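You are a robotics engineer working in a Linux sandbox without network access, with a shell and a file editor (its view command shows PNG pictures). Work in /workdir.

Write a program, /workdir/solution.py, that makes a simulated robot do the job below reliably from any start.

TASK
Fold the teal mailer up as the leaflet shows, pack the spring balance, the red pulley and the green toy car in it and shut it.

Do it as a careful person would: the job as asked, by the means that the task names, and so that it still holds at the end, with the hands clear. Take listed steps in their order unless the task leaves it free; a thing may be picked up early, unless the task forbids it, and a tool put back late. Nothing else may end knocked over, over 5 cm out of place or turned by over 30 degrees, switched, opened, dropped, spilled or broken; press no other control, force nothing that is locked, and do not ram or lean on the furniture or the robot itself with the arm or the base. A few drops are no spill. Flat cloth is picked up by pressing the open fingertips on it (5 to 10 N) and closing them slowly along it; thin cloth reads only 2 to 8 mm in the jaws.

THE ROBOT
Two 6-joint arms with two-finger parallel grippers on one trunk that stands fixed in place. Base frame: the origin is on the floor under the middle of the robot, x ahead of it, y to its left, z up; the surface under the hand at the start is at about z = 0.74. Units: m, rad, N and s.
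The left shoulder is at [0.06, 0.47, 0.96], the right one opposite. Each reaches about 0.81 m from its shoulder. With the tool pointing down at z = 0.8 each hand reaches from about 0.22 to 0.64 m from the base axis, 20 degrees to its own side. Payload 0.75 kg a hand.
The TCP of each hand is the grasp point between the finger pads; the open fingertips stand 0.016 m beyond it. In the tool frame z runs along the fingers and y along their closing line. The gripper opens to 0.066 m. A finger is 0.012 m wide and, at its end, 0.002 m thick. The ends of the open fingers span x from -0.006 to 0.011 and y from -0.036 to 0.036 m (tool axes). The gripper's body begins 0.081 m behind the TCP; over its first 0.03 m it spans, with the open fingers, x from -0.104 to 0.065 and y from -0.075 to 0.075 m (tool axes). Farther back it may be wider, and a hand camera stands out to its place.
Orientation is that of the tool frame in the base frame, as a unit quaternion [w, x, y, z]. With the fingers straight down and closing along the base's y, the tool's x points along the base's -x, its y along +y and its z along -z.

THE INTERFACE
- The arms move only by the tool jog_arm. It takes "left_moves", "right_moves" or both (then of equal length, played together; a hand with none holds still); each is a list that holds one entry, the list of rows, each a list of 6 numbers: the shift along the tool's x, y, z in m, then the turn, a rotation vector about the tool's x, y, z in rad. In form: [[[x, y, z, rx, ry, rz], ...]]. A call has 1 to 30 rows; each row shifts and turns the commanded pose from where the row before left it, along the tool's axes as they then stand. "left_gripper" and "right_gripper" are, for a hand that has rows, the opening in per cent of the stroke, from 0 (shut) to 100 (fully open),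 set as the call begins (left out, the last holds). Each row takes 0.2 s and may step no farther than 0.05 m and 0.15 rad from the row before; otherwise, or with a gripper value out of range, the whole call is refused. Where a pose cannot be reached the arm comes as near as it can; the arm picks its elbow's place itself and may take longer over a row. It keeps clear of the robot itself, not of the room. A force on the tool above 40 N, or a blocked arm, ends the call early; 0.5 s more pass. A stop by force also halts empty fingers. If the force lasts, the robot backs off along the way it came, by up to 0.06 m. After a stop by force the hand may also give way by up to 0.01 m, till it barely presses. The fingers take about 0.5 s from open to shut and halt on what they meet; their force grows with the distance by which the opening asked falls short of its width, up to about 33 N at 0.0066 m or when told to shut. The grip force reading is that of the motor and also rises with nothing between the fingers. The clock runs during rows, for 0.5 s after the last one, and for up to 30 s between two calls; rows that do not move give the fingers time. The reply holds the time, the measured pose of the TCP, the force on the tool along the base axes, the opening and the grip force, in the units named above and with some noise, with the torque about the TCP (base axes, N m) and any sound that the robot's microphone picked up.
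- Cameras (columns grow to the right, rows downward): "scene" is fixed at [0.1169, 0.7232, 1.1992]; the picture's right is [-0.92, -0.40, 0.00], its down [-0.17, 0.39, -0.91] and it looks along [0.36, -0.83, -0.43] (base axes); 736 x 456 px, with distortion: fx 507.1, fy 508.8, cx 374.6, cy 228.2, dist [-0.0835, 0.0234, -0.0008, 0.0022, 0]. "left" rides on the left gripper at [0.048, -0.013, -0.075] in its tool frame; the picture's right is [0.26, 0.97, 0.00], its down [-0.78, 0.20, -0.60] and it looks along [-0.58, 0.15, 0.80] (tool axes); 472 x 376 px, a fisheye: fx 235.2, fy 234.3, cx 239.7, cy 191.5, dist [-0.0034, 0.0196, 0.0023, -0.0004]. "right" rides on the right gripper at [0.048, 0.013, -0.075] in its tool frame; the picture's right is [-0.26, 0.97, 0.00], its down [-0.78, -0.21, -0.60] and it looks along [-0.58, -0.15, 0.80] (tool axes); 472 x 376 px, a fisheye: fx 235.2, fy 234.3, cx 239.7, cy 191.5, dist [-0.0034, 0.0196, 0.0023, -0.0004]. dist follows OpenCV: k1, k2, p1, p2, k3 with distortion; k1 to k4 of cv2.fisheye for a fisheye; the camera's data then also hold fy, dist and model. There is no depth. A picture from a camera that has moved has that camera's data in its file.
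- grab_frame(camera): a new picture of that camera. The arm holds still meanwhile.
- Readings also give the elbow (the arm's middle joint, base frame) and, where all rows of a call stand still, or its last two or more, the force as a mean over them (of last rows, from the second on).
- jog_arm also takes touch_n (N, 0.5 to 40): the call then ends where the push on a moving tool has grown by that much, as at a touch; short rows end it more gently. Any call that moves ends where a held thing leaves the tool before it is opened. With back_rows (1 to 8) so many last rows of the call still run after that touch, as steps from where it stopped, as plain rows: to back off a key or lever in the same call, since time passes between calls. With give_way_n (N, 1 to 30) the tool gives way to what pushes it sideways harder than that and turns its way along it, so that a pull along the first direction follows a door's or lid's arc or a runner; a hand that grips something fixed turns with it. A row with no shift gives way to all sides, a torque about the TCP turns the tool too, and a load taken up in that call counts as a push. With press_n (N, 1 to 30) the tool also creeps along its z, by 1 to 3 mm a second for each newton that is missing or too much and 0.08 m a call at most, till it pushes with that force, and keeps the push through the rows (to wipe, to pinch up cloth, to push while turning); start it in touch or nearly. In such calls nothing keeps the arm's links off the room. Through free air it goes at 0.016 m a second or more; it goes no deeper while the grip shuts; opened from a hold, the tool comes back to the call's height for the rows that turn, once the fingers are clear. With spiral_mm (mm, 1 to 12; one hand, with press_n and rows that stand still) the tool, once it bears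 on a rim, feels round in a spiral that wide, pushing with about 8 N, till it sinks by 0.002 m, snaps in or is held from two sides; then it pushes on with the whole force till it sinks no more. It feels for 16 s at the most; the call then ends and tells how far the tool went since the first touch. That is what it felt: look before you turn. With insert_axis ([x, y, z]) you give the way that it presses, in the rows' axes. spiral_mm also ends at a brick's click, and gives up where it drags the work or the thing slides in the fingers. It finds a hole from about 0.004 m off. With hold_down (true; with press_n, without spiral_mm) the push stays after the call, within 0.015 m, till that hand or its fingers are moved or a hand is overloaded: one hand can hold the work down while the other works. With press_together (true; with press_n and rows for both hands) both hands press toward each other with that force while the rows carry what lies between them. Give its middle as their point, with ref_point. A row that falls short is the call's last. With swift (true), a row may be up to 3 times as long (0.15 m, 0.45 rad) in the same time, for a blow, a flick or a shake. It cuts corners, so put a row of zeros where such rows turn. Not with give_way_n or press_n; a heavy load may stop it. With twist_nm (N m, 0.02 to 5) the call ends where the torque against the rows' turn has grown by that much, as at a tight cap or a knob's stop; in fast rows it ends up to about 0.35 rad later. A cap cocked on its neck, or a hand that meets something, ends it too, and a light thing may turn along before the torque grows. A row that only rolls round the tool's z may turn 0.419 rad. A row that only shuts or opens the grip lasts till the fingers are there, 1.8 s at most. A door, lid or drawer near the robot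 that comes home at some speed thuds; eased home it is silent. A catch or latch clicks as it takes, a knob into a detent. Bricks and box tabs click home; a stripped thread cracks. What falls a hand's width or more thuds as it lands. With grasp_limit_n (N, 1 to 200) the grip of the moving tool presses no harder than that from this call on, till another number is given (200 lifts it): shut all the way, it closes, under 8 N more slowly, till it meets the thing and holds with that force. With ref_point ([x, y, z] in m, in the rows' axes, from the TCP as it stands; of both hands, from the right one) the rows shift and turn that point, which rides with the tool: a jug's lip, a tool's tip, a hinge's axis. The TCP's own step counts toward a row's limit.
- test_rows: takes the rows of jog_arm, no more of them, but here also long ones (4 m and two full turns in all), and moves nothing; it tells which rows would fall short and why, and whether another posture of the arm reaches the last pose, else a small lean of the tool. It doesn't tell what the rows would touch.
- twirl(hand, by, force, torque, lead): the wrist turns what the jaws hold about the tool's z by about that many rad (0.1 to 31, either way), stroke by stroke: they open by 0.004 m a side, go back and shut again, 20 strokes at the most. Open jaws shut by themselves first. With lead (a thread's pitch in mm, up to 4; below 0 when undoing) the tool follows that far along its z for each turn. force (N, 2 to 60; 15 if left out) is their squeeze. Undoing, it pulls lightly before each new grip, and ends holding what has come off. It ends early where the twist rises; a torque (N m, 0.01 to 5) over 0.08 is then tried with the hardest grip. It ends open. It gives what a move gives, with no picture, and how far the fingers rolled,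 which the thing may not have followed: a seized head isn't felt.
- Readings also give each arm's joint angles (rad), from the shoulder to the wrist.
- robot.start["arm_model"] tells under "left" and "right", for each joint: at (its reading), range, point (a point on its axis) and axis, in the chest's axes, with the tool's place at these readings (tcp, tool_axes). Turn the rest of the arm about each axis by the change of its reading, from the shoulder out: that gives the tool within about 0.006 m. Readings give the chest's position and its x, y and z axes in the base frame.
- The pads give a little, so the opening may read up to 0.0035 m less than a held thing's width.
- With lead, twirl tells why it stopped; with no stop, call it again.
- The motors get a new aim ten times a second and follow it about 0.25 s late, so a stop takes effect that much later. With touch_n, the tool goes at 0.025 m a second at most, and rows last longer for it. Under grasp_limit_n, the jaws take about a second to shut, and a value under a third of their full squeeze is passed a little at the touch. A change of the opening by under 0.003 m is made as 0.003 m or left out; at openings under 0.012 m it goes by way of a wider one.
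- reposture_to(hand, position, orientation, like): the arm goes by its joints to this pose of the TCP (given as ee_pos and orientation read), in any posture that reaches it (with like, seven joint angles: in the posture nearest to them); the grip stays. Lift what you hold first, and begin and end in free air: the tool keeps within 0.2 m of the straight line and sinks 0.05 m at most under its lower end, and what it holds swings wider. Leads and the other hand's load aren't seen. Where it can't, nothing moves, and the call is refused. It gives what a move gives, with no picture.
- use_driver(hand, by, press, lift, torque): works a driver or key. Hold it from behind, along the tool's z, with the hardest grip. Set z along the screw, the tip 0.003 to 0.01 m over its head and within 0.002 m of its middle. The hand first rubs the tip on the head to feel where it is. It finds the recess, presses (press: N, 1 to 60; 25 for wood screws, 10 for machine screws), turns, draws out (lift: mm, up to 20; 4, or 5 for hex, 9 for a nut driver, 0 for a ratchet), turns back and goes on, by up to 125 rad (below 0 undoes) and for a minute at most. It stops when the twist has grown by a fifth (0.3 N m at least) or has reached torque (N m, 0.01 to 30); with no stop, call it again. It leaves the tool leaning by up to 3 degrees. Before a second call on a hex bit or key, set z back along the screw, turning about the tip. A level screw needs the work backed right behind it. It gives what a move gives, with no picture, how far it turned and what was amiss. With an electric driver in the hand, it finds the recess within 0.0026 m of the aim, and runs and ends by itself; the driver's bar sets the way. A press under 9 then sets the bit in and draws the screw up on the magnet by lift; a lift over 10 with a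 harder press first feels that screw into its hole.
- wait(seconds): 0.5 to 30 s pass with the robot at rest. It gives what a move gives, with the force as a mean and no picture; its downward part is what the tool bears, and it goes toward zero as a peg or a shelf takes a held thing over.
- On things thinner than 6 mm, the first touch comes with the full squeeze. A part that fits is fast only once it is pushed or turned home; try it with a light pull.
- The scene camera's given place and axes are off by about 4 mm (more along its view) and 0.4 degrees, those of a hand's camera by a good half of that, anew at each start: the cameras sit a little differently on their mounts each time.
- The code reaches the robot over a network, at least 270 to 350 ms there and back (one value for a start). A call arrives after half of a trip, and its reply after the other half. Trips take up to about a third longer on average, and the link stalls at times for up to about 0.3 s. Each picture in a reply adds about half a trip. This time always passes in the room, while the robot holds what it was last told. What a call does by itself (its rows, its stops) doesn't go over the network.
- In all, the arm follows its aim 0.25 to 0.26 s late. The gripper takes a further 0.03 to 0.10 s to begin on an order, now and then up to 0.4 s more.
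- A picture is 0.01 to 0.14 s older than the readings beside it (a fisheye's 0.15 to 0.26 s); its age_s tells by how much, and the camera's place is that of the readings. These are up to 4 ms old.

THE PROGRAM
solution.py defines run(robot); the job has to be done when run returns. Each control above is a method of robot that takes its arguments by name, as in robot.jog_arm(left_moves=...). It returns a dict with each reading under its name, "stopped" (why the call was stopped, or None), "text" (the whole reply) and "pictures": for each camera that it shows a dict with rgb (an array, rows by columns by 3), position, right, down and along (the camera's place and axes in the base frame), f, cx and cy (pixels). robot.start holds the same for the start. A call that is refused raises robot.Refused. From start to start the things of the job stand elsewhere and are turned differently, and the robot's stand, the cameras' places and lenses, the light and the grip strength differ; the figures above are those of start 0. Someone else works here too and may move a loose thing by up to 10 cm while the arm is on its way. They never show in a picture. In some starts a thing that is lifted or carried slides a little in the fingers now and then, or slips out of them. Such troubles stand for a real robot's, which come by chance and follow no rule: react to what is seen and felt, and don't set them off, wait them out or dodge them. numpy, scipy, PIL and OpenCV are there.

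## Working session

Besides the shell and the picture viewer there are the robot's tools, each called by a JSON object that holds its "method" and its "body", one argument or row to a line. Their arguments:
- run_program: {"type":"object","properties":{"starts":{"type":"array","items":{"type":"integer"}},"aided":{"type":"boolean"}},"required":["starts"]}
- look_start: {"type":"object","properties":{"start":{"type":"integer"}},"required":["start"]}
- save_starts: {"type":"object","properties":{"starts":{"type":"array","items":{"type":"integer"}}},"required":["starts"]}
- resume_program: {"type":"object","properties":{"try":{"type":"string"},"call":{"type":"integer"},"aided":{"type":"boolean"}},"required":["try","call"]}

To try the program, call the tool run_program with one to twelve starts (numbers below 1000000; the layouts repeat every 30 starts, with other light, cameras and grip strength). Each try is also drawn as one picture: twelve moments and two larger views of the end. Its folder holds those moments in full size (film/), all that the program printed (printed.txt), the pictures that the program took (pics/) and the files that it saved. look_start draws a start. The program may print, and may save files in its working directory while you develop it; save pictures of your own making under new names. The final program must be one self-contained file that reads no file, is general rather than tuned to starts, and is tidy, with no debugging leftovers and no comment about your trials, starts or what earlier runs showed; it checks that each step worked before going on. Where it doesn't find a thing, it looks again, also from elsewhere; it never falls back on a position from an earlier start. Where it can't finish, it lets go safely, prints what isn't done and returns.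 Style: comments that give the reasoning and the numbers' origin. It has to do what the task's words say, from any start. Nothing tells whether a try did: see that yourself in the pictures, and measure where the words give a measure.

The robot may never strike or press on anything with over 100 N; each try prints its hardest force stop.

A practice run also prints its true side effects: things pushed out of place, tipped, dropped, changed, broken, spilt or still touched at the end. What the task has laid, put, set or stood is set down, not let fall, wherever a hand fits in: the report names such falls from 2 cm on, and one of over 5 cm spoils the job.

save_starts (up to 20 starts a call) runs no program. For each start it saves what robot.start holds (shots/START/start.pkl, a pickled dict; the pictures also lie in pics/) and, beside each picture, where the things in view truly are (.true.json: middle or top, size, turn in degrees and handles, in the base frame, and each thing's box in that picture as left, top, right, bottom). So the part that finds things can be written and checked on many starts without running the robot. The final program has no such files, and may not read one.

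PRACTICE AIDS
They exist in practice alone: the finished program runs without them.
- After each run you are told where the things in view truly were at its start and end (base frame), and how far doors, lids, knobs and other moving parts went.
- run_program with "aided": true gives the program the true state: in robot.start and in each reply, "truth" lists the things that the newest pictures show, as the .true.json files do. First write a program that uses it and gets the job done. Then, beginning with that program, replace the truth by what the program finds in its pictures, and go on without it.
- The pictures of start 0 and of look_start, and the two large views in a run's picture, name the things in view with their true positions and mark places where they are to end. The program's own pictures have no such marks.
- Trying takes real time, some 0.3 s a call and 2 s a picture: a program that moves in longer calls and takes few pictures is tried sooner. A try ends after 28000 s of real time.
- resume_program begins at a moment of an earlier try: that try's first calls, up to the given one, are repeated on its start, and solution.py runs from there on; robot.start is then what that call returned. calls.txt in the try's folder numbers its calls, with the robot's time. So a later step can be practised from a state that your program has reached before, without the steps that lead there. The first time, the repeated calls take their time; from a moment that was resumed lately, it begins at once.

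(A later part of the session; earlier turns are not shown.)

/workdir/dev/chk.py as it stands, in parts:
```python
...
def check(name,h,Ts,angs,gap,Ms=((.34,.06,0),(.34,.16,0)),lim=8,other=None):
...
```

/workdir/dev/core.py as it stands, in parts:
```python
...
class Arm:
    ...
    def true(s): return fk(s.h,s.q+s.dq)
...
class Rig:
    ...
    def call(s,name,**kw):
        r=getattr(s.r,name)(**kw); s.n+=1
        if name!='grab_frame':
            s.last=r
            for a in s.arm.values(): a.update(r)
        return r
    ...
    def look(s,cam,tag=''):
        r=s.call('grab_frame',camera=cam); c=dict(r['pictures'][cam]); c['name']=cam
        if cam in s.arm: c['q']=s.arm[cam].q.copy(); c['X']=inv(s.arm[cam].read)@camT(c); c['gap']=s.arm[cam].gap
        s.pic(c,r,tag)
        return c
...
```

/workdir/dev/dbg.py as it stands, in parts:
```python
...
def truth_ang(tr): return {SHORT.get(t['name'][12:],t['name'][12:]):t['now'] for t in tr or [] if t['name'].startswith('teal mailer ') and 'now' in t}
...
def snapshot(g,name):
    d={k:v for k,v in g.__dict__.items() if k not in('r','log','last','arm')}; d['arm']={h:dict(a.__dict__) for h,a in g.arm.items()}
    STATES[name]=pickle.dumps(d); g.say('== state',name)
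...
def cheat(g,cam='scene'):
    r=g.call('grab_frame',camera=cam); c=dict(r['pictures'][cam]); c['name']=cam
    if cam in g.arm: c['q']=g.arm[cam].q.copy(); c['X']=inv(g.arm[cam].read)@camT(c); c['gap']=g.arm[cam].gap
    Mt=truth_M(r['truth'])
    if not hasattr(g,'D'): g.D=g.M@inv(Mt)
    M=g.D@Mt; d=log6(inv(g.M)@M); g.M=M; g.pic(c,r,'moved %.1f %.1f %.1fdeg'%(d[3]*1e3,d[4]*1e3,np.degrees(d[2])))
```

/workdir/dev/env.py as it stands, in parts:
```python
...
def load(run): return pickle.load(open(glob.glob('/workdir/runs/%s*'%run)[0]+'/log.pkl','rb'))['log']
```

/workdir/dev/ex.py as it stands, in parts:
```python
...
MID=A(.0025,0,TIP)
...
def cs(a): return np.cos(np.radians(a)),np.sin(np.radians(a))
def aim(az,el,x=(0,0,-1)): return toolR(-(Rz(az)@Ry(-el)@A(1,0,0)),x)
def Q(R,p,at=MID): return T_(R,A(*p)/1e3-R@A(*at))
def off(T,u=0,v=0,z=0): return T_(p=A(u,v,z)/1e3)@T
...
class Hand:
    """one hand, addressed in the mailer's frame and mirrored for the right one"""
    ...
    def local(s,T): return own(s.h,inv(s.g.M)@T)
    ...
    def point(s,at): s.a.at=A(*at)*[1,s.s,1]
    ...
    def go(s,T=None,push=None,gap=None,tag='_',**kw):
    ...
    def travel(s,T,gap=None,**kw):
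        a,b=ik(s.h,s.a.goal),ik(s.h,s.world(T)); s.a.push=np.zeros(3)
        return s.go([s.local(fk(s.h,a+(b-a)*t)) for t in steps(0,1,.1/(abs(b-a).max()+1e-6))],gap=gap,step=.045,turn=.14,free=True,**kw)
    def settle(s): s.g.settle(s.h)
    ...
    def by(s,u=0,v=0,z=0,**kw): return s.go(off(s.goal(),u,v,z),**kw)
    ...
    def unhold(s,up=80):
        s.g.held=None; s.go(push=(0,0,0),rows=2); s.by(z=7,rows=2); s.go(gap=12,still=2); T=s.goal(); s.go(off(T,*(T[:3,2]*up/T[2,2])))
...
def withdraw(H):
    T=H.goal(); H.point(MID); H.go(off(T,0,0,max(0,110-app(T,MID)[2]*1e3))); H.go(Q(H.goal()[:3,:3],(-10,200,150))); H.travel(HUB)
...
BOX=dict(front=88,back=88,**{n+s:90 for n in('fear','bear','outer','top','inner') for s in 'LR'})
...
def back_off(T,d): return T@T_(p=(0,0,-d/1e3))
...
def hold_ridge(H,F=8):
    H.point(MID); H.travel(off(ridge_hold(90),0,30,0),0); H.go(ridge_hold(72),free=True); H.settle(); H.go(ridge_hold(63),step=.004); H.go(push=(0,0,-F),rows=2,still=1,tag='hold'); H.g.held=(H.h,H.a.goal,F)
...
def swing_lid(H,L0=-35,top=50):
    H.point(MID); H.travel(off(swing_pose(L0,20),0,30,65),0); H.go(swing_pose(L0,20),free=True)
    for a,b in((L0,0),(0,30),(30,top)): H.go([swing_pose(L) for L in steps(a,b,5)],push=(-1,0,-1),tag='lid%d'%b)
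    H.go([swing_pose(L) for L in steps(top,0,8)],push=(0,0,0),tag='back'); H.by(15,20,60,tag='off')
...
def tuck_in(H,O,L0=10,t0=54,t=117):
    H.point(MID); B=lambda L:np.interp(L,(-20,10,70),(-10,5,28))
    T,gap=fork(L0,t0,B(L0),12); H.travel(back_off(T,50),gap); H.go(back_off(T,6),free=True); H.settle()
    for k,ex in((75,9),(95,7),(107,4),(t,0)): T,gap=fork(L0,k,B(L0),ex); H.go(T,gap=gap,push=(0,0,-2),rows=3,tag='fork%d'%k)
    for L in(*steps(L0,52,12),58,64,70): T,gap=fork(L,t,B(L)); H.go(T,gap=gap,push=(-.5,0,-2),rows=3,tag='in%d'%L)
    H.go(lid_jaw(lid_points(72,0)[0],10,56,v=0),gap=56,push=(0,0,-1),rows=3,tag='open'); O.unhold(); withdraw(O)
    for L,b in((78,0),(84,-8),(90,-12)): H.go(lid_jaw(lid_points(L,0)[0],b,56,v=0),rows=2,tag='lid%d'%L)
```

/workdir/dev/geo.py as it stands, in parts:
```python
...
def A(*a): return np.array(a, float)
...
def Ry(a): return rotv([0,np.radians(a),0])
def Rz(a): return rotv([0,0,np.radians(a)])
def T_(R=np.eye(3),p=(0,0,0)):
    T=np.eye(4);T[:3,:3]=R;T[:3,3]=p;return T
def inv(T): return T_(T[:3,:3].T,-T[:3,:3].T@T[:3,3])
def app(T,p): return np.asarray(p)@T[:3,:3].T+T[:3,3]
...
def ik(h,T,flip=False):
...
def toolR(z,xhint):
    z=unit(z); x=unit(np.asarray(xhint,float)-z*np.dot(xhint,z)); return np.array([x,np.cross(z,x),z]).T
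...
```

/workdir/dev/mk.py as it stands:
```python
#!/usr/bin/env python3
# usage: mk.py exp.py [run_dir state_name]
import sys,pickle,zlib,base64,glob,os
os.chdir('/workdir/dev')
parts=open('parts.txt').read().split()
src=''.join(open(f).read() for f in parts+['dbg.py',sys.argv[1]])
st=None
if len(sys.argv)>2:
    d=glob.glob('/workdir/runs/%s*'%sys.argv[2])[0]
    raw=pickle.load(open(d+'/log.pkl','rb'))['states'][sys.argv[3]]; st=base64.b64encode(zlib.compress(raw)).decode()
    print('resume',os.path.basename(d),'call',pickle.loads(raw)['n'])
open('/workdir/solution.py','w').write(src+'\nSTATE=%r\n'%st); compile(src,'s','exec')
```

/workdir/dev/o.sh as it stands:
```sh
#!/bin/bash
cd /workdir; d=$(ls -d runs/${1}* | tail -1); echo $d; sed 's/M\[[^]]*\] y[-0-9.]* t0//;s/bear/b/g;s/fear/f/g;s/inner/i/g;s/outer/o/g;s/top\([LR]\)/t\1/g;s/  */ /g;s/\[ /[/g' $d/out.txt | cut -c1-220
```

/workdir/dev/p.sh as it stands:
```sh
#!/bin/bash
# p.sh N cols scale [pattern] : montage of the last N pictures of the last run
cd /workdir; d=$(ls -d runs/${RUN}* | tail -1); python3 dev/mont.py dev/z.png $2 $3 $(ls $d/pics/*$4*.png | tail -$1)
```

View /workdir/runs/051_start23/film.png

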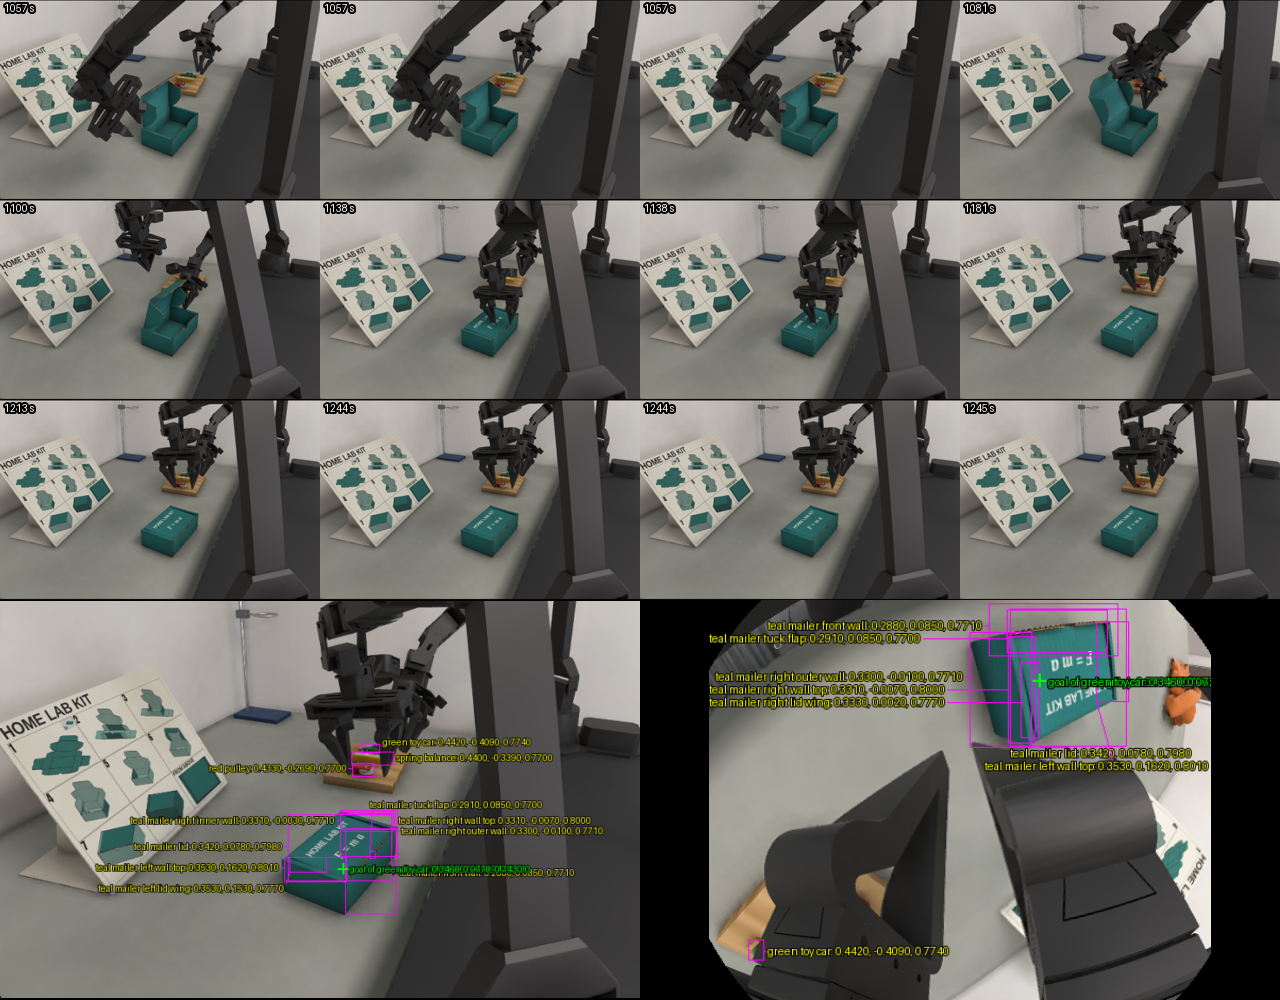

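```bash
cd /workdir; cat > dev/b.py <<'E'
exec(open('/workdir/dev/env.py').read())
for s in range(30):
    T={}
    for f in glob.glob('/workdir/shots/%d/pics/*.true.json'%s):
        for t in json.load(open(f))['things']: T[t['name']]=t
    m=T['teal mailer']; o='%2d M %.3f %.3f %4.0f'%(s,*m['centre'][:2],m['yaw']+90)
    b=T.get('goods board')
    if b:
        R=Rz(b['yaw'])[:2,:2]; c=np.array([[1,1],[1,-1],[-1,-1],[-1,1]])*np.array(b['size'][:2])/2@R.T+b['centre'][:2]
        o+=' B %.3f %.3f y%4.0f sz%s xmin %.3f ymax %.3f'%(*b['centre'][:2],b['yaw'],b['size'][:2],c[:,0].min(),c[:,1].max())
        for n in('spring balance','red pulley','green toy car'):
            if n in T: o+=' %s%s%4.0f'%(n[0],np.round((np.array(T[n]['centre'][:2])-b['centre'][:2])@R*1e3).astype(int),T[n]['yaw']-b['yaw'])
    print(o)
E
python3 dev/b.py; cat dev/mont.py
```

```text
 0 M 0.385 0.084   23 B 0.467 -0.256 y -58 sz[0.16, 0.22] xmin 0.331 ymax -0.130 s[2 0]   0 r[ 0 70]   0 g[  0 -70]   0
 1 M 0.346 0.104  -14 B 0.532 -0.315 y -89 sz[0.16, 0.22] xmin 0.421 ymax -0.233 s[2 0]   0 r[ 0 70]   0 g[  0 -70]   0
 2 M 0.366 0.119   27 B 0.464 -0.249 y-119 sz[0.16, 0.22] xmin 0.329 ymax -0.126 s[2 0]   0 r[ 0 70]   0 g[  0 -70]   0
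 3 M 0.300 0.051   -2
 4 M 0.355 0.019    2
 5 M 0.409 0.173   12
 6 M 0.350 0.167   13
 7 M 0.337 0.187   17 B 0.421 -0.319 y 125 sz[0.16, 0.22] xmin 0.285 ymax -0.190 s[3 0]   0 r[ 1 70]   0 g[  0 -70]   0
 8 M 0.350 0.091   23 B 0.454 -0.232 y -58 sz[0.16, 0.22] xmin 0.318 ymax -0.106 s[2 0]   0 r[ 0 70]   0 g[  0 -70]   0
 9 M 0.358 0.170  -17 B 0.379 -0.270 y -32 sz[0.16, 0.22] xmin 0.253 ymax -0.134 s[ 3 -1]   0 r[ 0 70]   0 g[  0 -70]   0
10 M 0.313 0.082    5
11 M 0.351 0.073  -21
12 M 0.310 0.051  -14
13 M 0.275 0.096  -34 B 0.400 -0.288 y 127 sz[0.16, 0.22] xmin 0.264 ymax -0.158 s[2 0]   0 r[ 1 69]   0 g[ -1 -71]   0
14 M 0.307 0.131   -5 B 0.461 -0.215 y -24 sz[0.16, 0.22] xmin 0.343 ymax -0.082 s[3 0]   0 r[ 0 70]   0 g[  0 -70]   0
15 M 0.367 0.167   10
16 M 0.276 0.056   17 B 0.416 -0.290 y 172 sz[0.16, 0.22] xmin 0.321 ymax -0.170 s[3 0]   0 r[ 0 71]   0 g[  0 -70]   0
17 M 0.307 0.064  -18 B 0.427 -0.241 y-105 sz[0.16, 0.22] xmin 0.300 ymax -0.135 s[2 1]   0 r[ 1 71]   0 g[ -1 -70]   0
18 M 0.361 0.218  -15 B 0.388 -0.140 y -35 sz[0.16, 0.22] xmin 0.259 ymax -0.004 s[4 0]   0 r[ 1 70]   0 g[  1 -70]   0
19 M 0.303 0.120   -2 B 0.375 -0.282 y-102 sz[0.16, 0.22] xmin 0.251 ymax -0.181 s[2 0]   0 r[-1 70]   0 g[  0 -69]   0
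20 M 0.380 0.157    7 B 0.417 -0.226 y  91 sz[0.16, 0.22] xmin 0.306 ymax -0.144 s[3 0]   0 r[ 1 70]   0 g[  0 -70]   0
21 M 0.308 0.051  -23 B 0.365 -0.279 y -10 sz[0.16, 0.22] xmin 0.267 ymax -0.157 s[3 0]   0 r[ 1 69]   0 g[ -1 -70]   0
22 M 0.327 0.147   15
23 M 0.343 0.072   -5 B 0.437 -0.339 y   4 sz[0.16, 0.22] xmin 0.350 ymax -0.224 s[3 0]   0 r[ 1 70]   0 g[  0 -70]   0
24 M 0.354 0.082   -2
25 M 0.357 0.169   12 B 0.409 -0.287 y  55 sz[0.16, 0.22] xmin 0.273 ymax -0.158 s[3 1]   0 r[ 1 70]   0 g[  0 -70]   0
26 M 0.367 0.124    7 B 0.486 -0.277 y -83 sz[0.16, 0.22] xmin 0.367 ymax -0.184 s[2 0]   0 r[-1 70]   0 g[  0 -71]   0
27 M 0.321 0.103   20 B 0.481 -0.264 y -22 sz[0.16, 0.22] xmin 0.366 ymax -0.132 s[ 3 -1]   0 r[ 1 69]   0 g[ -1 -70]   0
28 M 0.313 0.167   14 B 0.468 -0.253 y  32 sz[0.16, 0.22] xmin 0.342 ymax -0.117 s[3 1]   0 r[ 0 70]   0 g[  0 -70]   0
29 M 0.312 0.103   -9 B 0.399 -0.226 y -41 sz[0.16, 0.22] xmin 0.266 ymax -0.090 s[3 0]   0 r[ 1 69]   0 g[  0 -70]   0
import sys,cv2,numpy as np
out,cols,sc=sys.argv[1],int(sys.argv[2]),float(sys.argv[3])
ims=[cv2.imread(f) for f in sys.argv[4:]]
ims=[cv2.resize(i,None,fx=sc,fy=sc,interpolation=cv2.INTER_CUBIC if sc>1 else cv2.INTER_AREA) for i in ims]
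h=max(i.shape[0] for i in ims);w=max(i.shape[1] for i in ims)
M=np.zeros((h*((len(ims)+cols-1)//cols),w*cols,3),np.uint8)
for k,i in enumerate(ims):
    cv2.putText(i,sys.argv[4+k].split('/')[-1][:-4],(3,14),0,.5,(0,255,255),1)
    M[k//cols*h:k//cols*h+i.shape[0],k%cols*w:k%cols*w+i.shape[1]]=i
cv2.imwrite(out,M)
```

```bash
cd /workdir; cat > dev/e2.py <<'E'
VERB=True
def thing(g,n):
    for r in reversed(g.log):
        for t in r.get('truth') or []:
            if t['name']==n: return t
def look_at(h,p,d,el,az,roll=0):
    """tool pose whose camera has p in the middle of its clear view from distance d"""
    R=aim(az,el,(0,0,-1))@Rz(roll)@Ry(9); return T_(R,A(*p)+Rz(az)@Ry(-el)@A(d,0,0)-R@A(.048,0,-.075))
def wtravel(H,T,gap=None,**kw): return H.travel(H.local(T),gap,**kw)
def grasp_R(axis,lean,tilt=0):
    """axis: the item's long axis that will lie along -v; lean toward it"""
    a=A(*axis,0); z=-(cs(lean)[0]*A(0,0,1)+cs(lean)[1]*a); return toolR(z,a)
def main(g):
    L,R=Hand(g,'left'),Hand(g,'right')
    R.unhold(); withdraw(R); withdraw(L); cheat(g)
    b=A(.437,-.339,.77)
    wtravel(R,look_at('right',b,.34,75,200),66); g.look('right','board')
    wtravel(R,look_at('right',b,.2,80,200),66); g.look('right','board')
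    wtravel(R,look_at('right',b,.2,55,230),66); g.look('right','board')
    for n in('spring balance','red pulley','green toy car'): g.say(thing(g,n))
    snapshot(g,'board')
E
python3 dev/mk.py e2.py 051 leant
```

```text
resume 051_start23 call 465
```

{"method": "resume_program", "body": {
  "try": "runs/051_start23",
  "call": 465,
  "aided": true
}}

```text
start 23: the program ran to its end; ended at 1110 s after 17 calls; force stops 0; side effects: none; picture: runs/052_start23/film.png
truly, at the start (base frame, m): teal mailer middle [0.343, 0.072, 0.741], turned -95.0 degrees; spring balance middle [0.44, -0.339, 0.77], turned 4.0 degrees; teal mailer inside top [0.347, 0.071, 0.743], turned -95.0 degrees; red pulley middle [0.433, -0.269, 0.77], turned 4.0 degrees; green toy car middle [0.442, -0.409, 0.774], turned 4.0 degrees; green car rear left wheel middle [0.419, -0.4, 0.768], turned to 0.0 degrees (shut 0.0, open 360.0); goods board middle [0.437, -0.339, 0.754], turned 4.0 degrees; green car front left wheel middle [0.465, -0.397, 0.768], turned to 0.0 degrees (shut 0.0, open 360.0); teal mailer back wall middle [0.426, 0.064, 0.741], turned to -0.0 degrees (shut 90.0, open 0.0); teal mailer right outer wall middle [0.332, -0.046, 0.741], turned to -0.0 degrees (shut 90.0, open 0.0); teal mailer right back ear middle [0.415, -0.044, 0.741], turned to 0.0 degrees (shut 90.0, open 0.0); teal mailer front wall middle [0.26, 0.079, 0.741], turned to 0.0 degrees (shut 90.0, open 0.0); teal mailer right wall top middle [0.329, -0.079, 0.741], turned to 0.0 degrees (shut 90.0, open 0.0); teal mailer right front ear middle [0.251, -0.029, 0.741], turned to -0.0 degrees (shut 90.0, open 0.0); teal mailer right inner wall middle [0.326, -0.111, 0.741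], turned to 0.0 degrees (shut 90.0, open 0.0); teal mailer lid middle [0.508, 0.056, 0.741], turned to -0.0 degrees (shut 90.0, open 0.0)
truly, at the end (base frame, m): teal mailer middle [0.343, 0.074, 0.741], turned -98.0 degrees; spring balance middle [0.44, -0.339, 0.77], turned 4.0 degrees; teal mailer inside top [0.347, 0.074, 0.743], turned -98.0 degrees; red pulley middle [0.433, -0.269, 0.77], turned 4.0 degrees; green toy car middle [0.442, -0.409, 0.774], turned 4.0 degrees; green car rear left wheel middle [0.419, -0.4, 0.768], turned to 0.0 degrees (shut 0.0, open 360.0); goods board middle [0.437, -0.339, 0.754], turned 4.0 degrees; teal mailer left lid wing middle [0.415, 0.141, 0.857], turned to 93.0 degrees (shut 90.0, open 0.0); teal mailer left wall top middle [0.355, 0.159, 0.801], turned to 86.7 degrees (shut 90.0, open 0.0); teal mailer left outer wall middle [0.356, 0.162, 0.771], turned to 89.5 degrees (shut 90.0, open 0.0); teal mailer lid middle [0.423, 0.063, 0.846], turned to -28.3 degrees (shut 90.0, open 0.0); teal mailer tuck flap middle [0.443, 0.061, 0.917], turned to 41.9 degrees (shut 90.0, open 0.0); teal mailer front wall middle [0.29, 0.082, 0.771], turned to 89.6 degrees (shut 90.0, open 0.0); teal mailer back wall middle [0.397, 0.067, 0.771], turned to 89.1 degrees (shut 90.0, open 0.0); teal mailer right lid wing middle [0.394, -0.01, 0.857], turned to 92.3 degrees (shut 90.0, open 0.0); teal mailer right wall top middle [0.332, -0.01, 0.8], turned to 92.4 degrees (shut 90.0, open 0.0)
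truly, parts that move: green car rear left wheel turns from 0 (shut) to 360 (open) degrees: 0 at the start, 0 to 0 on the way, 0 at the end; green car front left wheel turns from 0 (shut) to 360 (open) degrees: 0 at the start, 0 to 0 on the way, 0 at the end; teal mailer back wall turns from 90 (shut) to 0 (open) degrees: -0 at the start, -0 to 89.4 on the way, 89.1 at the end; teal mailer right outer wall turns from 90 (shut) to 0 (open) degrees: -0 at the start, -0 to 89.5 on the way, 89.5 at the end; teal mailer right back ear turns from 90 (shut) to 0 (open) degrees: 0 at the start, 0 to 89.5 on the way, 89.5 at the end; teal mailer front wall turns from 90 (shut) to 0 (open) degrees: 0 at the start, 0 to 89.6 on the way, 89.6 at the end; teal mailer right wall top turns from 90 (shut) to 0 (open) degrees: 0 at the start, 0 to 92.4 on the way, 92.4 at the end; teal mailer right front ear turns from 90 (shut) to 0 (open) degrees: -0 at the start, -0 to 89.5 on the way, 89.5 at the end
```

```bash
cd /workdir; dev/o.sh; dev/p.sh 3 2 1.7 right
```

```text
runs/052_start23
476 pic scene moved -0.3 -0.0 0.0deg bL:90 fL:90 fR:90 iL:93 iR:87 oL:90 oR:90 tL:87 tR:92 wingL:93 wingR:92
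478 pic right board back:89 fL:90 front:90 iL:93 lid:-28 oL:90 tL:87 tuck:42 wingL:93
480 pic right board back:89 front:90 lid:-28 oL:90 tL:87 tuck:42 wingL:93 wingR:92
482 pic right board back:89 front:90 lid:-28 oL:90 tL:87 tR:92 tuck:42 wingL:93 wingR:92
482 {'name': 'spring balance', 'centre': [0.44, -0.339, 0.77], 'size': [0.119, 0.02, 0.017], 'yaw': 4.0, 'tilt': 0, 'foot_top_z': [0.762, 0.779]}
482 {'name': 'red pulley', 'centre': [0.433, -0.269, 0.77], 'size': [0.051, 0.034, 0.017], 'yaw': 4.0, 'tilt': 0, 'foot_top_z': [0.762, 0.779]}
482 {'name': 'green toy car', 'centre': [0.442, -0.409, 0.774], 'size': [0.076, 0.03, 0.016], 'yaw': 4.0, 'tilt': 0, 'foot_top_z': [0.765, 0.782]}
482 == state board
```

View /workdir/dev/z.png

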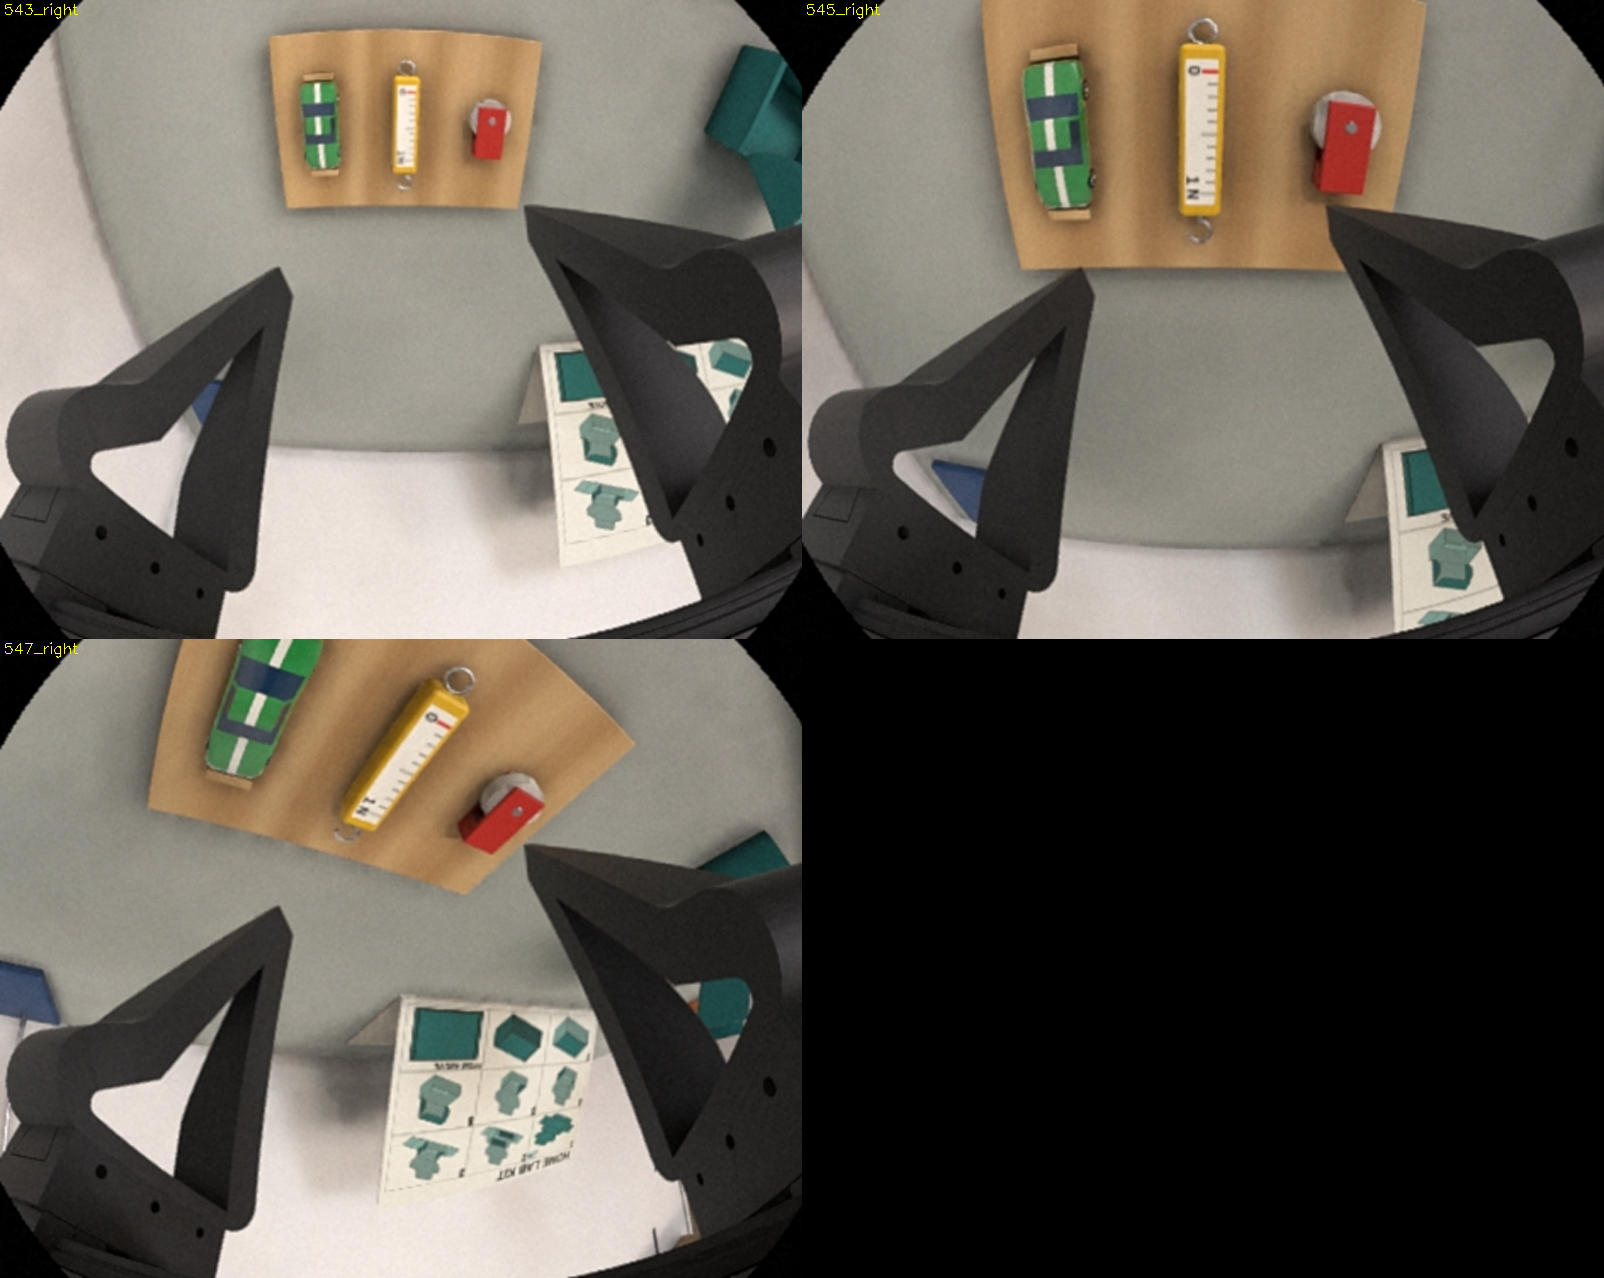

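```bash
cd /workdir
cat > dev/e2.py <<'E'
VERB=True
def thing(g,n):
    for r in reversed(g.log):
        for t in r.get('truth') or []:
            if t['name']==n: return t
def look_at(h,p,d,el,az,roll=0):
    """tool pose whose camera has p in the middle of its clear view from distance d"""
    R=aim(az,el,(0,0,-1))@Rz(roll)@Ry(9); return T_(R,A(*p)+Rz(az)@Ry(-el)@A(d,0,0)-R@A(.048,0,-.075))
def wtravel(H,T,gap=None,**kw): return H.travel(H.local(T),gap,**kw)
def pack(g,H,P,width,along,lean,u,v,tilt):
    """P: item frame, origin at its foot, x = the way that will point to -v"""
    best=None
    for flip in(0,180):
        G=Q(Ry(lean)@np.diag([1.,-1,-1])@Rz(flip),(along,0,5)); D=g.M@T_(Ry(-tilt)@Rz(-90),A(u,v,5+width/2*cs(tilt)[1])/1e3)
        qs=[ik(H.h,T) for T in(P@G,D@G)]
        if any(q is None for q in qs): continue
        m=max(abs(q[5]) for q in qs)
        if best is None or m<best[0]: best=(m,P@G,D@G)
    _,a,b=best; a,b=H.local(a),H.local(b); H.point(MID)
    H.travel(off(a,z=70),width+26); H.go(off(a,z=25),free=True); H.settle(); H.go(a,step=.008,free=True,tag='at'); H.go(gap=0,still=4,tag='grip')
    H.by(z=25,step=.01); H.by(z=50,tag='lifted'); top=back_off(b,85); H.travel(top,tag='over'); H.go(back_off(b,25),step=.012,free=True); H.settle(); H.go(b,step=.006,still=1,tag='down')
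    H.go(gap=width+8,still=3,tag='open'); H.go(top,step=.012,tag='up'); g.look(H.h,'in')
def main(g):
    L,R=Hand(g,'left'),Hand(g,'right'); g.look('right','_')
    for n,w,al,lean,u,v,tilt in(('spring balance',20,0,14,33,0,25),('green toy car',30,-14,14,-8,28,0),('red pulley',20,-17,10,-8,-41,0)):
        t=thing(g,n); P=g.D@T_(Rz(t['yaw']+180),(*t['centre'][:2],.762))
        pack(g,R,P,w,al,lean,u,v,tilt); t=thing(g,n); g.say(n,app(inv(g.M)@g.D,t['centre'])*1e3,t['yaw'],t['tilt']); cheat(g)
    withdraw(R); snapshot(g,'packed')
E
python3 dev/mk.py e2.py 052 board
```

```text
resume 052_start23 call 482
```

{"method": "resume_program", "body": {
  "try": "runs/052_start23",
  "call": 482,
  "aided": true
}}

```text
start 23: the program ran to its end; ended at 1139 s after 18 calls; force stops 0; side effects: none; picture: runs/053_start23/film.png
truly, at the start (base frame, m): teal mailer middle [0.343, 0.072, 0.741], turned -95.0 degrees; spring balance middle [0.44, -0.339, 0.77], turned 4.0 degrees; teal mailer inside top [0.347, 0.071, 0.743], turned -95.0 degrees; red pulley middle [0.433, -0.269, 0.77], turned 4.0 degrees; green toy car middle [0.442, -0.409, 0.774], turned 4.0 degrees; green car rear left wheel middle [0.419, -0.4, 0.768], turned to 0.0 degrees (shut 0.0, open 360.0); goods board middle [0.437, -0.339, 0.754], turned 4.0 degrees; green car front left wheel middle [0.465, -0.397, 0.768], turned to 0.0 degrees (shut 0.0, open 360.0); teal mailer back wall middle [0.426, 0.064, 0.741], turned to -0.0 degrees (shut 90.0, open 0.0); teal mailer right outer wall middle [0.332, -0.046, 0.741], turned to -0.0 degrees (shut 90.0, open 0.0); teal mailer right back ear middle [0.415, -0.044, 0.741], turned to 0.0 degrees (shut 90.0, open 0.0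); teal mailer front wall middle [0.26, 0.079, 0.741], turned to 0.0 degrees (shut 90.0, open 0.0); teal mailer right wall top middle [0.329, -0.079, 0.741], turned to 0.0 degrees (shut 90.0, open 0.0); teal mailer right front ear middle [0.251, -0.029, 0.741], turned to -0.0 degrees (shut 90.0, open 0.0); teal mailer right inner wall middle [0.326, -0.111, 0.741], turned to 0.0 degrees (shut 90.0, open 0.0); teal mailer lid middle [0.508, 0.056, 0.741], turned to -0.0 degrees (shut 90.0, open 0.0)
truly, at the end (base frame, m): teal mailer middle [0.292, 0.166, 0.741], turned -88.0 degrees; spring balance middle [0.386, 0.067, 0.748], turned 76.0 degrees; teal mailer inside top [0.296, 0.166, 0.743], turned -88.0 degrees; red pulley middle [0.433, -0.269, 0.77], turned 4.0 degrees; teal mailer right lid wing middle [0.336, 0.091, 0.856], turned to 92.3 degrees (shut 90.0, open 0.0); teal mailer right wall top middle [0.295, 0.081, 0.8], turned to 92.3 degrees (shut 90.0, open 0.0); teal mailer left lid wing middle [0.331, 0.243, 0.856], turned to 92.8 degrees (shut 90.0, open 0.0); teal mailer right back ear middle [0.325, 0.082, 0.77], turned to 89.5 degrees (shut 90.0, open 0.0); teal mailer right outer wall middle [0.295, 0.077, 0.771], turned to 89.5 degrees (shut 90.0, open 0.0); teal mailer right inner wall middle [0.295, 0.084, 0.771], turned to 87.0 degrees (shut 90.0, open 0.0); teal mailer tuck flap middle [0.35, 0.168, 0.926], turned to 42.2 degrees (shut 90.0, open 0.0); teal mailer lid middle [0.355, 0.168, 0.852], turned to -10.0 degrees (shut 90.0, open 0.0); teal mailer left wall top middle [0.289, 0.251, 0.801], turned to 86.8 degrees (shut 90.0, open 0.0); teal mailer back wall middle [0.346, 0.168, 0.771], turned to 90.3 degrees (shut 90.0, open 0.0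); teal mailer left outer wall middle [0.289, 0.254, 0.771], turned to 89.5 degrees (shut 90.0, open 0.0); teal mailer left inner wall middle [0.289, 0.247, 0.772], turned to 92.5 degrees (shut 90.0, open 0.0)
truly, parts that move: green car rear left wheel turns from 0 (shut) to 360 (open) degrees: 0 at the start, 0 to 0 on the way, 0 at the end; green car front left wheel turns from 0 (shut) to 360 (open) degrees: 0 at the start, 0 to 0 on the way, 0 at the end; teal mailer back wall turns from 90 (shut) to 0 (open) degrees: -0 at the start, -0 to 90.4 on the way, 90.3 at the end; teal mailer right outer wall turns from 90 (shut) to 0 (open) degrees: -0 at the start, -0 to 89.5 on the way, 89.5 at the end; teal mailer right back ear turns from 90 (shut) to 0 (open) degrees: 0 at the start, 0 to 89.5 on the way, 89.5 at the end; teal mailer front wall turns from 90 (shut) to 0 (open) degrees: 0 at the start, 0 to 89.6 on the way, 89.6 at the end; teal mailer right wall top turns from 90 (shut) to 0 (open) degrees: 0 at the start, 0 to 92.4 on the way, 92.3 at the end; teal mailer right front ear turns from 90 (shut) to 0 (open) degrees: -0 at the start, -0 to 89.5 on the way, 89.5 at the end
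al,lean,u,v,tilt); t=thing(g,n); g.say(n,app(inv(g.M)@g.D,t['centre'])*1e3,t['yaw'],t['tilt']); cheat(g)
    ~~~~^^^^^^^^^^^^^^^^^^^^^^^^^^
  File "solution.py", line 628, in pack
    _,a,b=best; a,b=H.local(a),H.local(b); H.point(MID)
    ^^^^^
TypeError: cannot unpack non-iterable NoneType object
```

```bash
cd /workdir; dev/o.sh | cut -c1-120; dev/p.sh 3 3 1.1 right
```

```text
runs/053_start23
488 at r at[151.9 -393.9 25.7] e[-1.9 1.9 -1.3] F[0 -1 2] g46.1 back:89 front:90 iL:93 lid:-28 oL:90 tL:87 tR:92 tuck:42
489 grip r at[151.2 -393.3 26.7] e[-2.6 2.4 -0.3] F[-1 0 0] g19.0 back:89 front:90 iL:93 lid:-28 oL:90 tL:87 tR:92 tuck:
491 lifted r at[151.2 -393.9 101.2] e[-2.6 1.8 -0.8] F[0 0 -4] g19.0 back:89 front:90 iL:93 lid:-28 oL:90 tL:87 tR:92 tu
492 over r at[-3.7 -21.3 93.9] e[0.3 -0.8 5.4] F[-1 -7 0] g19.0 back:90 iL:92 iR:87 lid:-24 oL:90 oR:90 tL:87 tR:92 tuck
496 down r at[42. 2.1 24. ] e[11.1 2.1 10.3] F[2 -5 8] g19.0 M[.285, .183, .765] y-14.0 t27 back:90 iL:92 iR:87 lid:6 oL
497 open r at[33. -0.6 14.3] e[2.1 -0.6 0.6] F[0 -3 4] g28.3 M[.275, .195, .771] y-21.0 t33 back:90 iL:92 iR:87 lid:-8 o
498 up r at[-3.1 -20.4 95. ] e[0.9 0.2 6.5] F[1 8 -1] g28.0 back:90 iL:92 iR:87 lid:-10 oL:90 oR:90 tL:87 tR:92 tuck:42 
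499 pic right in back:90 front:90 iL:92 iR:87 lid:-10 oL:90 oR:90 tL:87 tR:92 tuck:42 wingL:93 wingR:92
499 spring balance [43.6 -1.3 8. ] 76.0 0
500 pic scene moved -63.3 83.4 10.3deg back:90 bR:90 iL:92 iR:87 lid:-10 oL:90 oR:90 tL:87 tR:92 tuck:42 wingL:93 wingR:
Traceback (most recent call last):
 File "solution.py", line 595, in run
 try: main(g)
 ~~~~^^^
 File "solution.py", line 636, in main
 pack(g,R,P,w,al,lean,u,v,tilt); t=thing(g,n); g.say(n,app(inv(g.M)@g.D,t['centre'])*1e3,t['yaw'],t['tilt']); cheat(g)
 ~~~~^^^^^^^^^^^^^^^^^^^^^^^^^^
 File "solution.py", line 628, in pack
 _,a,b=best; a,b=H.local(a),H.local(b); H.point(MID)
 ^^^^^
TypeError: cannot unpack non-iterable NoneType object
```

View /workdir/dev/z.png

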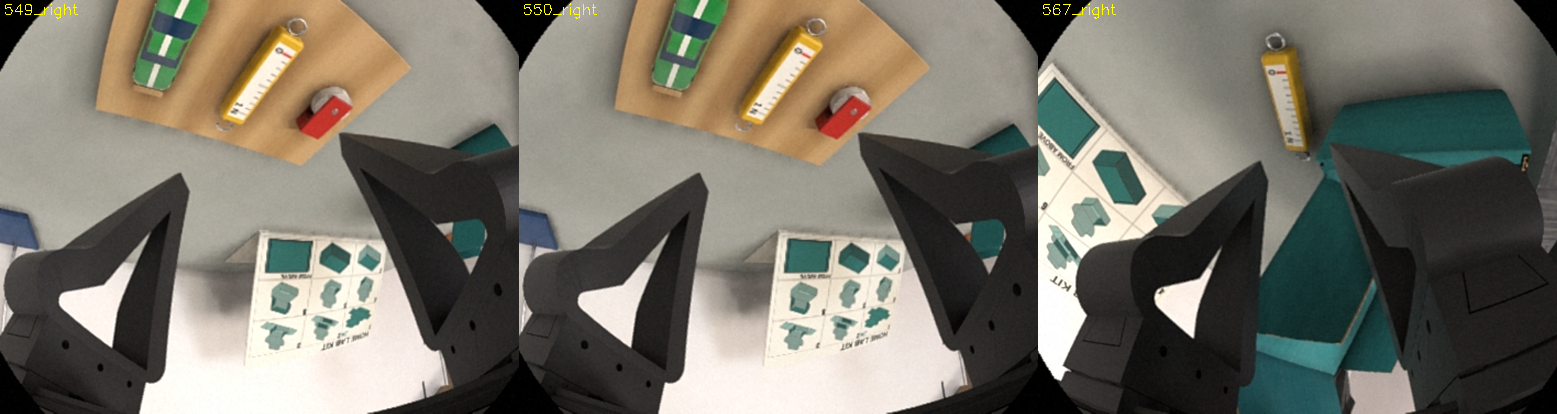

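```bash
cd /workdir; cat > dev/a.py <<'E'
exec(open('/workdir/dev/chk.py').read())
exec(open('/workdir/dev/ex.py').read())
W=lambda L:dict(BOX,lid=L,tuck=42,wingL=92,wingR=92)
Ms=((.345,.07,0),(.33,.10,0))
for L in(-28,-22):
 for n,w,al,lean,u,v,tilt in(('bal',20,0,14,31,0,25),('car',30,-14,14,-10,28,0),('pul',20,-17,10,-10,-41,0)):
  for flip in(0,180):
    G=Q(Ry(lean)@np.diag([1.,-1,-1])@Rz(flip),(al,0,5)); b=T_(Ry(-tilt)@Rz(-90),A(u,v,5+w/2*cs(tilt)[1])/1e3)@G
    top=back_off(b,85); Ts=[off(top,-12,-d,0) for d in(200,150,110,70,35,0)]+[back_off(b,d) for d in(85,60,40,20,0)]
    check('%d %s %d'%(L,n,flip),'right',Ts,W(L),w+8,Ms[:2 if L==-28 else 0] or Ms[:1],6)
E
python3 dev/a.py
```

```text
-28 bal 0: tip+/table 6@10 tip+/base 3@10
   y0.07 elbow 1.14..2.19 q3 -0.6..-0.4 q4 0.35..0.75 roll -0.2..-0.1
   y0.10 elbow 0.97..2.12 q3 -0.7..-0.4 q4 0.41..0.83 roll -0.2..0.0
-28 bal 180: tip-/table 6@10 tip-/base 3@10 rail/front 5@10
   y0.07 elbow 1.17..2.21 q3 -0.7..-0.4 q4 0.34..0.74 roll 2.9..3.1 LIMIT
   y0.10 elbow 1.01..2.14 q3 -0.7..-0.4 q4 0.40..0.82 roll -3.1..3.1 LIMIT
-28 car 0: tip+/base 6@10 fing+/front 2@10 tip-/base 6@10
   y0.07 elbow 0.50..1.83 q3 0.1..0.2 q4 0.77..1.24 roll -0.8..-0.5 LIMIT
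   y0.10 unreachable
-28 car 180: tip+/base 6@10 tip-/base 6@10 fing-/front 2@10
   y0.07 elbow 0.58..1.84 q3 0.1..0.2 q4 0.76..1.21 roll 2.3..2.6 LIMIT
   y0.10 unreachable
-28 pul 0: rail/wingR 4@7
   y0.07 elbow 1.03..1.97 q3 0.1..0.2 q4 0.78..1.14 roll -0.9..-0.5
   y0.10 elbow 0.86..1.91 q3 0.1..0.2 q4 0.79..1.21 roll -0.8..-0.5
-28 pul 180: rail/wingR 0@7
   y0.07 elbow 1.07..1.98 q3 0.1..0.2 q4 0.78..1.12 roll 2.2..2.6
   y0.10 elbow 0.90..1.93 q3 0.1..0.2 q4 0.79..1.19 roll 2.3..2.6
-22 bal 0: tip+/table 6@10 tip+/base 3@10
   y0.07 elbow 1.14..2.19 q3 -0.6..-0.4 q4 0.35..0.75 roll -0.2..-0.1
-22 bal 180: tip-/table 6@10 tip-/base 3@10 rail/front 5@10
   y0.07 elbow 1.17..2.21 q3 -0.7..-0.4 q4 0.34..0.74 roll 2.9..3.1 LIMIT
-22 car 0: tip+/base 6@10 fing+/front 2@10 tip-/base 6@10 rail/lid 3@10
   y0.07 elbow 0.50..1.83 q3 0.1..0.2 q4 0.77..1.24 roll -0.8..-0.5 LIMIT
-22 car 180: tip+/base 6@10 tip-/base 6@10 fing-/front 2@10 rail/lid 3@10
   y0.07 elbow 0.58..1.84 q3 0.1..0.2 q4 0.76..1.21 roll 2.3..2.6 LIMIT
-22 pul 0: fing-/wingR 4@7 rail/wingR 4@8 rail/lid 4@10
   y0.07 elbow 1.03..1.97 q3 0.1..0.2 q4 0.78..1.14 roll -0.9..-0.5
-22 pul 180: fing+/wingR 2@7 rail/wingR 0@8 rail/lid 4@10
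   y0.07 elbow 1.07..1.98 q3 0.1..0.2 q4 0.78..1.12 roll 2.2..2.6
```

```bash
cd /workdir; cat > dev/a.py <<'E'
exec(open('/workdir/dev/chk.py').read())
exec(open('/workdir/dev/ex.py').read())
W=lambda L:dict(BOX,lid=L,tuck=42,wingL=92,wingR=92)
Ms=((.345,.07,0),(.345,.11,0))
for L in(-22,):
 for n,w,al,lean,u,v,tilt in(('bal',20,10,18,-14,0,2),('car',30,14,14,22,28,20),('pul',20,-17,4,26,-40,20)):
  for flip in(0,180):
    G=Q(Ry(lean)@np.diag([1.,-1,-1])@Rz(flip),(al,0,6)); b=T_(Ry(-tilt)@Rz(-90),A(u,v,5+w/2*cs(tilt)[1])/1e3)@G
    top=back_off(b,85); Ts=[off(top,-12,-d,0) for d in(200,150,110,70,35,0)]+[back_off(b,d) for d in(85,60,40,20,0)]
    check('%d %s %d'%(L,n,flip),'right',Ts,W(L),w+8,Ms,9); print('   ',app(b,MID)*1e3,app(top,MID)*1e3)
E
python3 dev/a.py
```

```text
-22 bal 0: fing-/wingR 8@7 rail/wingR 0@7 fing+/front 0@10 tip+/base 6@10 tip-/base 7@10
   y0.07 elbow 1.17..2.09 q3 0.2..0.4 q4 0.62..0.89 roll -1.1..-0.6
   y0.11 elbow 0.89..1.97 q3 0.1..0.3 q4 0.64..0.99 roll -1.0..-0.5
    [-14.21 -10.    11.35] [-17.03 -36.27  92.14]
-22 bal 180: fing+/wingR 8@7 rail/wingR 0@7 fing-/front 0@10 tip+/base 7@10 tip-/base 6@10
   y0.07 elbow 1.20..2.11 q3 0.2..0.4 q4 0.61..0.87 roll 2.0..2.5
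   y0.11 elbow 0.93..1.99 q3 0.1..0.3 q4 0.63..0.97 roll 2.2..2.6
    [-14.21 -10.    11.35] [-17.03 -36.27  92.14]
-22 car 0: tip+/table 7@10 tip+/base 4@10
   y0.07 elbow 1.02..2.11 q3 -0.3..-0.3 q4 0.43..0.84 roll -0.4..-0.3
   y0.11 elbow 0.63..1.97 q3 -0.3..-0.3 q4 0.49..0.99 roll -0.3..-0.3 LIMIT
    [19.95 14.   15.77] [-8.26 -6.56 93.27]
-22 car 180: tip-/table 7@10 tip-/base 4@10
   y0.07 elbow 1.05..2.12 q3 -0.4..-0.3 q4 0.42..0.83 roll 2.8..2.9
   y0.11 elbow 0.69..1.99 q3 -0.4..-0.3 q4 0.48..0.96 roll 2.8..2.9 LIMIT
    [19.95 14.   15.77] [-8.26 -6.56 93.27]
-22 pul 0: tip+/table 8@10 tip+/base 5@10
   y0.07 elbow 1.01..2.05 q3 -0.4..-0.3 q4 0.63..1.07 roll -0.3..-0.2
   y0.11 elbow 0.61..1.91 q3 -0.4..-0.3 q4 0.70..1.23 roll -0.3..-0.2 LIMIT
    [ 23.95 -23.    14.06] [ -5.05 -28.93  93.74]
-22 pul 180: tip-/table 8@10 tip-/base 5@10
   y0.07 elbow 1.05..2.07 q3 -0.4..-0.3 q4 0.62..1.06 roll 2.9..2.9
   y0.11 elbow 0.68..1.93 q3 -0.4..-0.3 q4 0.69..1.21 roll 2.8..2.9 LIMIT
    [ 23.95 -23.    14.06] [ -5.05 -28.93  93.74]
```

```bash
cd /workdir; python3 - <<'E'
s=open('dev/e2.py').read()
s=s.replace("(along,0,5))","(along,0,6))")
s=s.replace("""H.by(z=50,tag='lifted'); top=back_off(b,85); H.travel(top,tag='over'); H.go(back_off(b,25),step=.012,free=True);""","""H.by(z=40,tag='lifted'); up=lambda d:off(b,-d*cs(tilt)[1],0,d*cs(tilt)[0]); top=up(80)
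    H.travel(off(top,-12,200,0)); H.go([off(top,-12),top],free=True,tag='over'); H.go(up(25),step=.012,free=True);""")
s=s.replace("g.look(H.h,'in')","g.look(H.h,'in'); H.go([off(top,-12),off(top,-12,200,0)],free=True)")
s=s.replace("(('spring balance',20,0,14,33,0,25),('green toy car',30,-14,14,-8,28,0),('red pulley',20,-17,10,-8,-41,0))","(('green toy car',30,14,14,22,28,20),('red pulley',20,-17,4,26,-40,20),('spring balance',20,0,12,-11,0,0))")
s=s.replace("snapshot(g,'packed')","snapshot(g,'packed')\n    hold_ridge(R,10); swing_lid(L); cheat(g); A_=truth_ang(g.log[-1]['truth']); tuck_in(L,R,A_.get('lid',10),A_.get('tuck',54))\n    for F in(3,6,10): L.go(push=(0,0,-F),rows=2,still=1,tag='_')\n    g.call('wait',seconds=30); L.go(push=(0,0,0),rows=2); L.by(z=12,step=.003);  L.by(z=100,step=.01); cheat(g)")
open('dev/e2.py','w').write(s)
E
python3 dev/mk.py e2.py 052 board
```

```text
resume 052_start23 call 482
```

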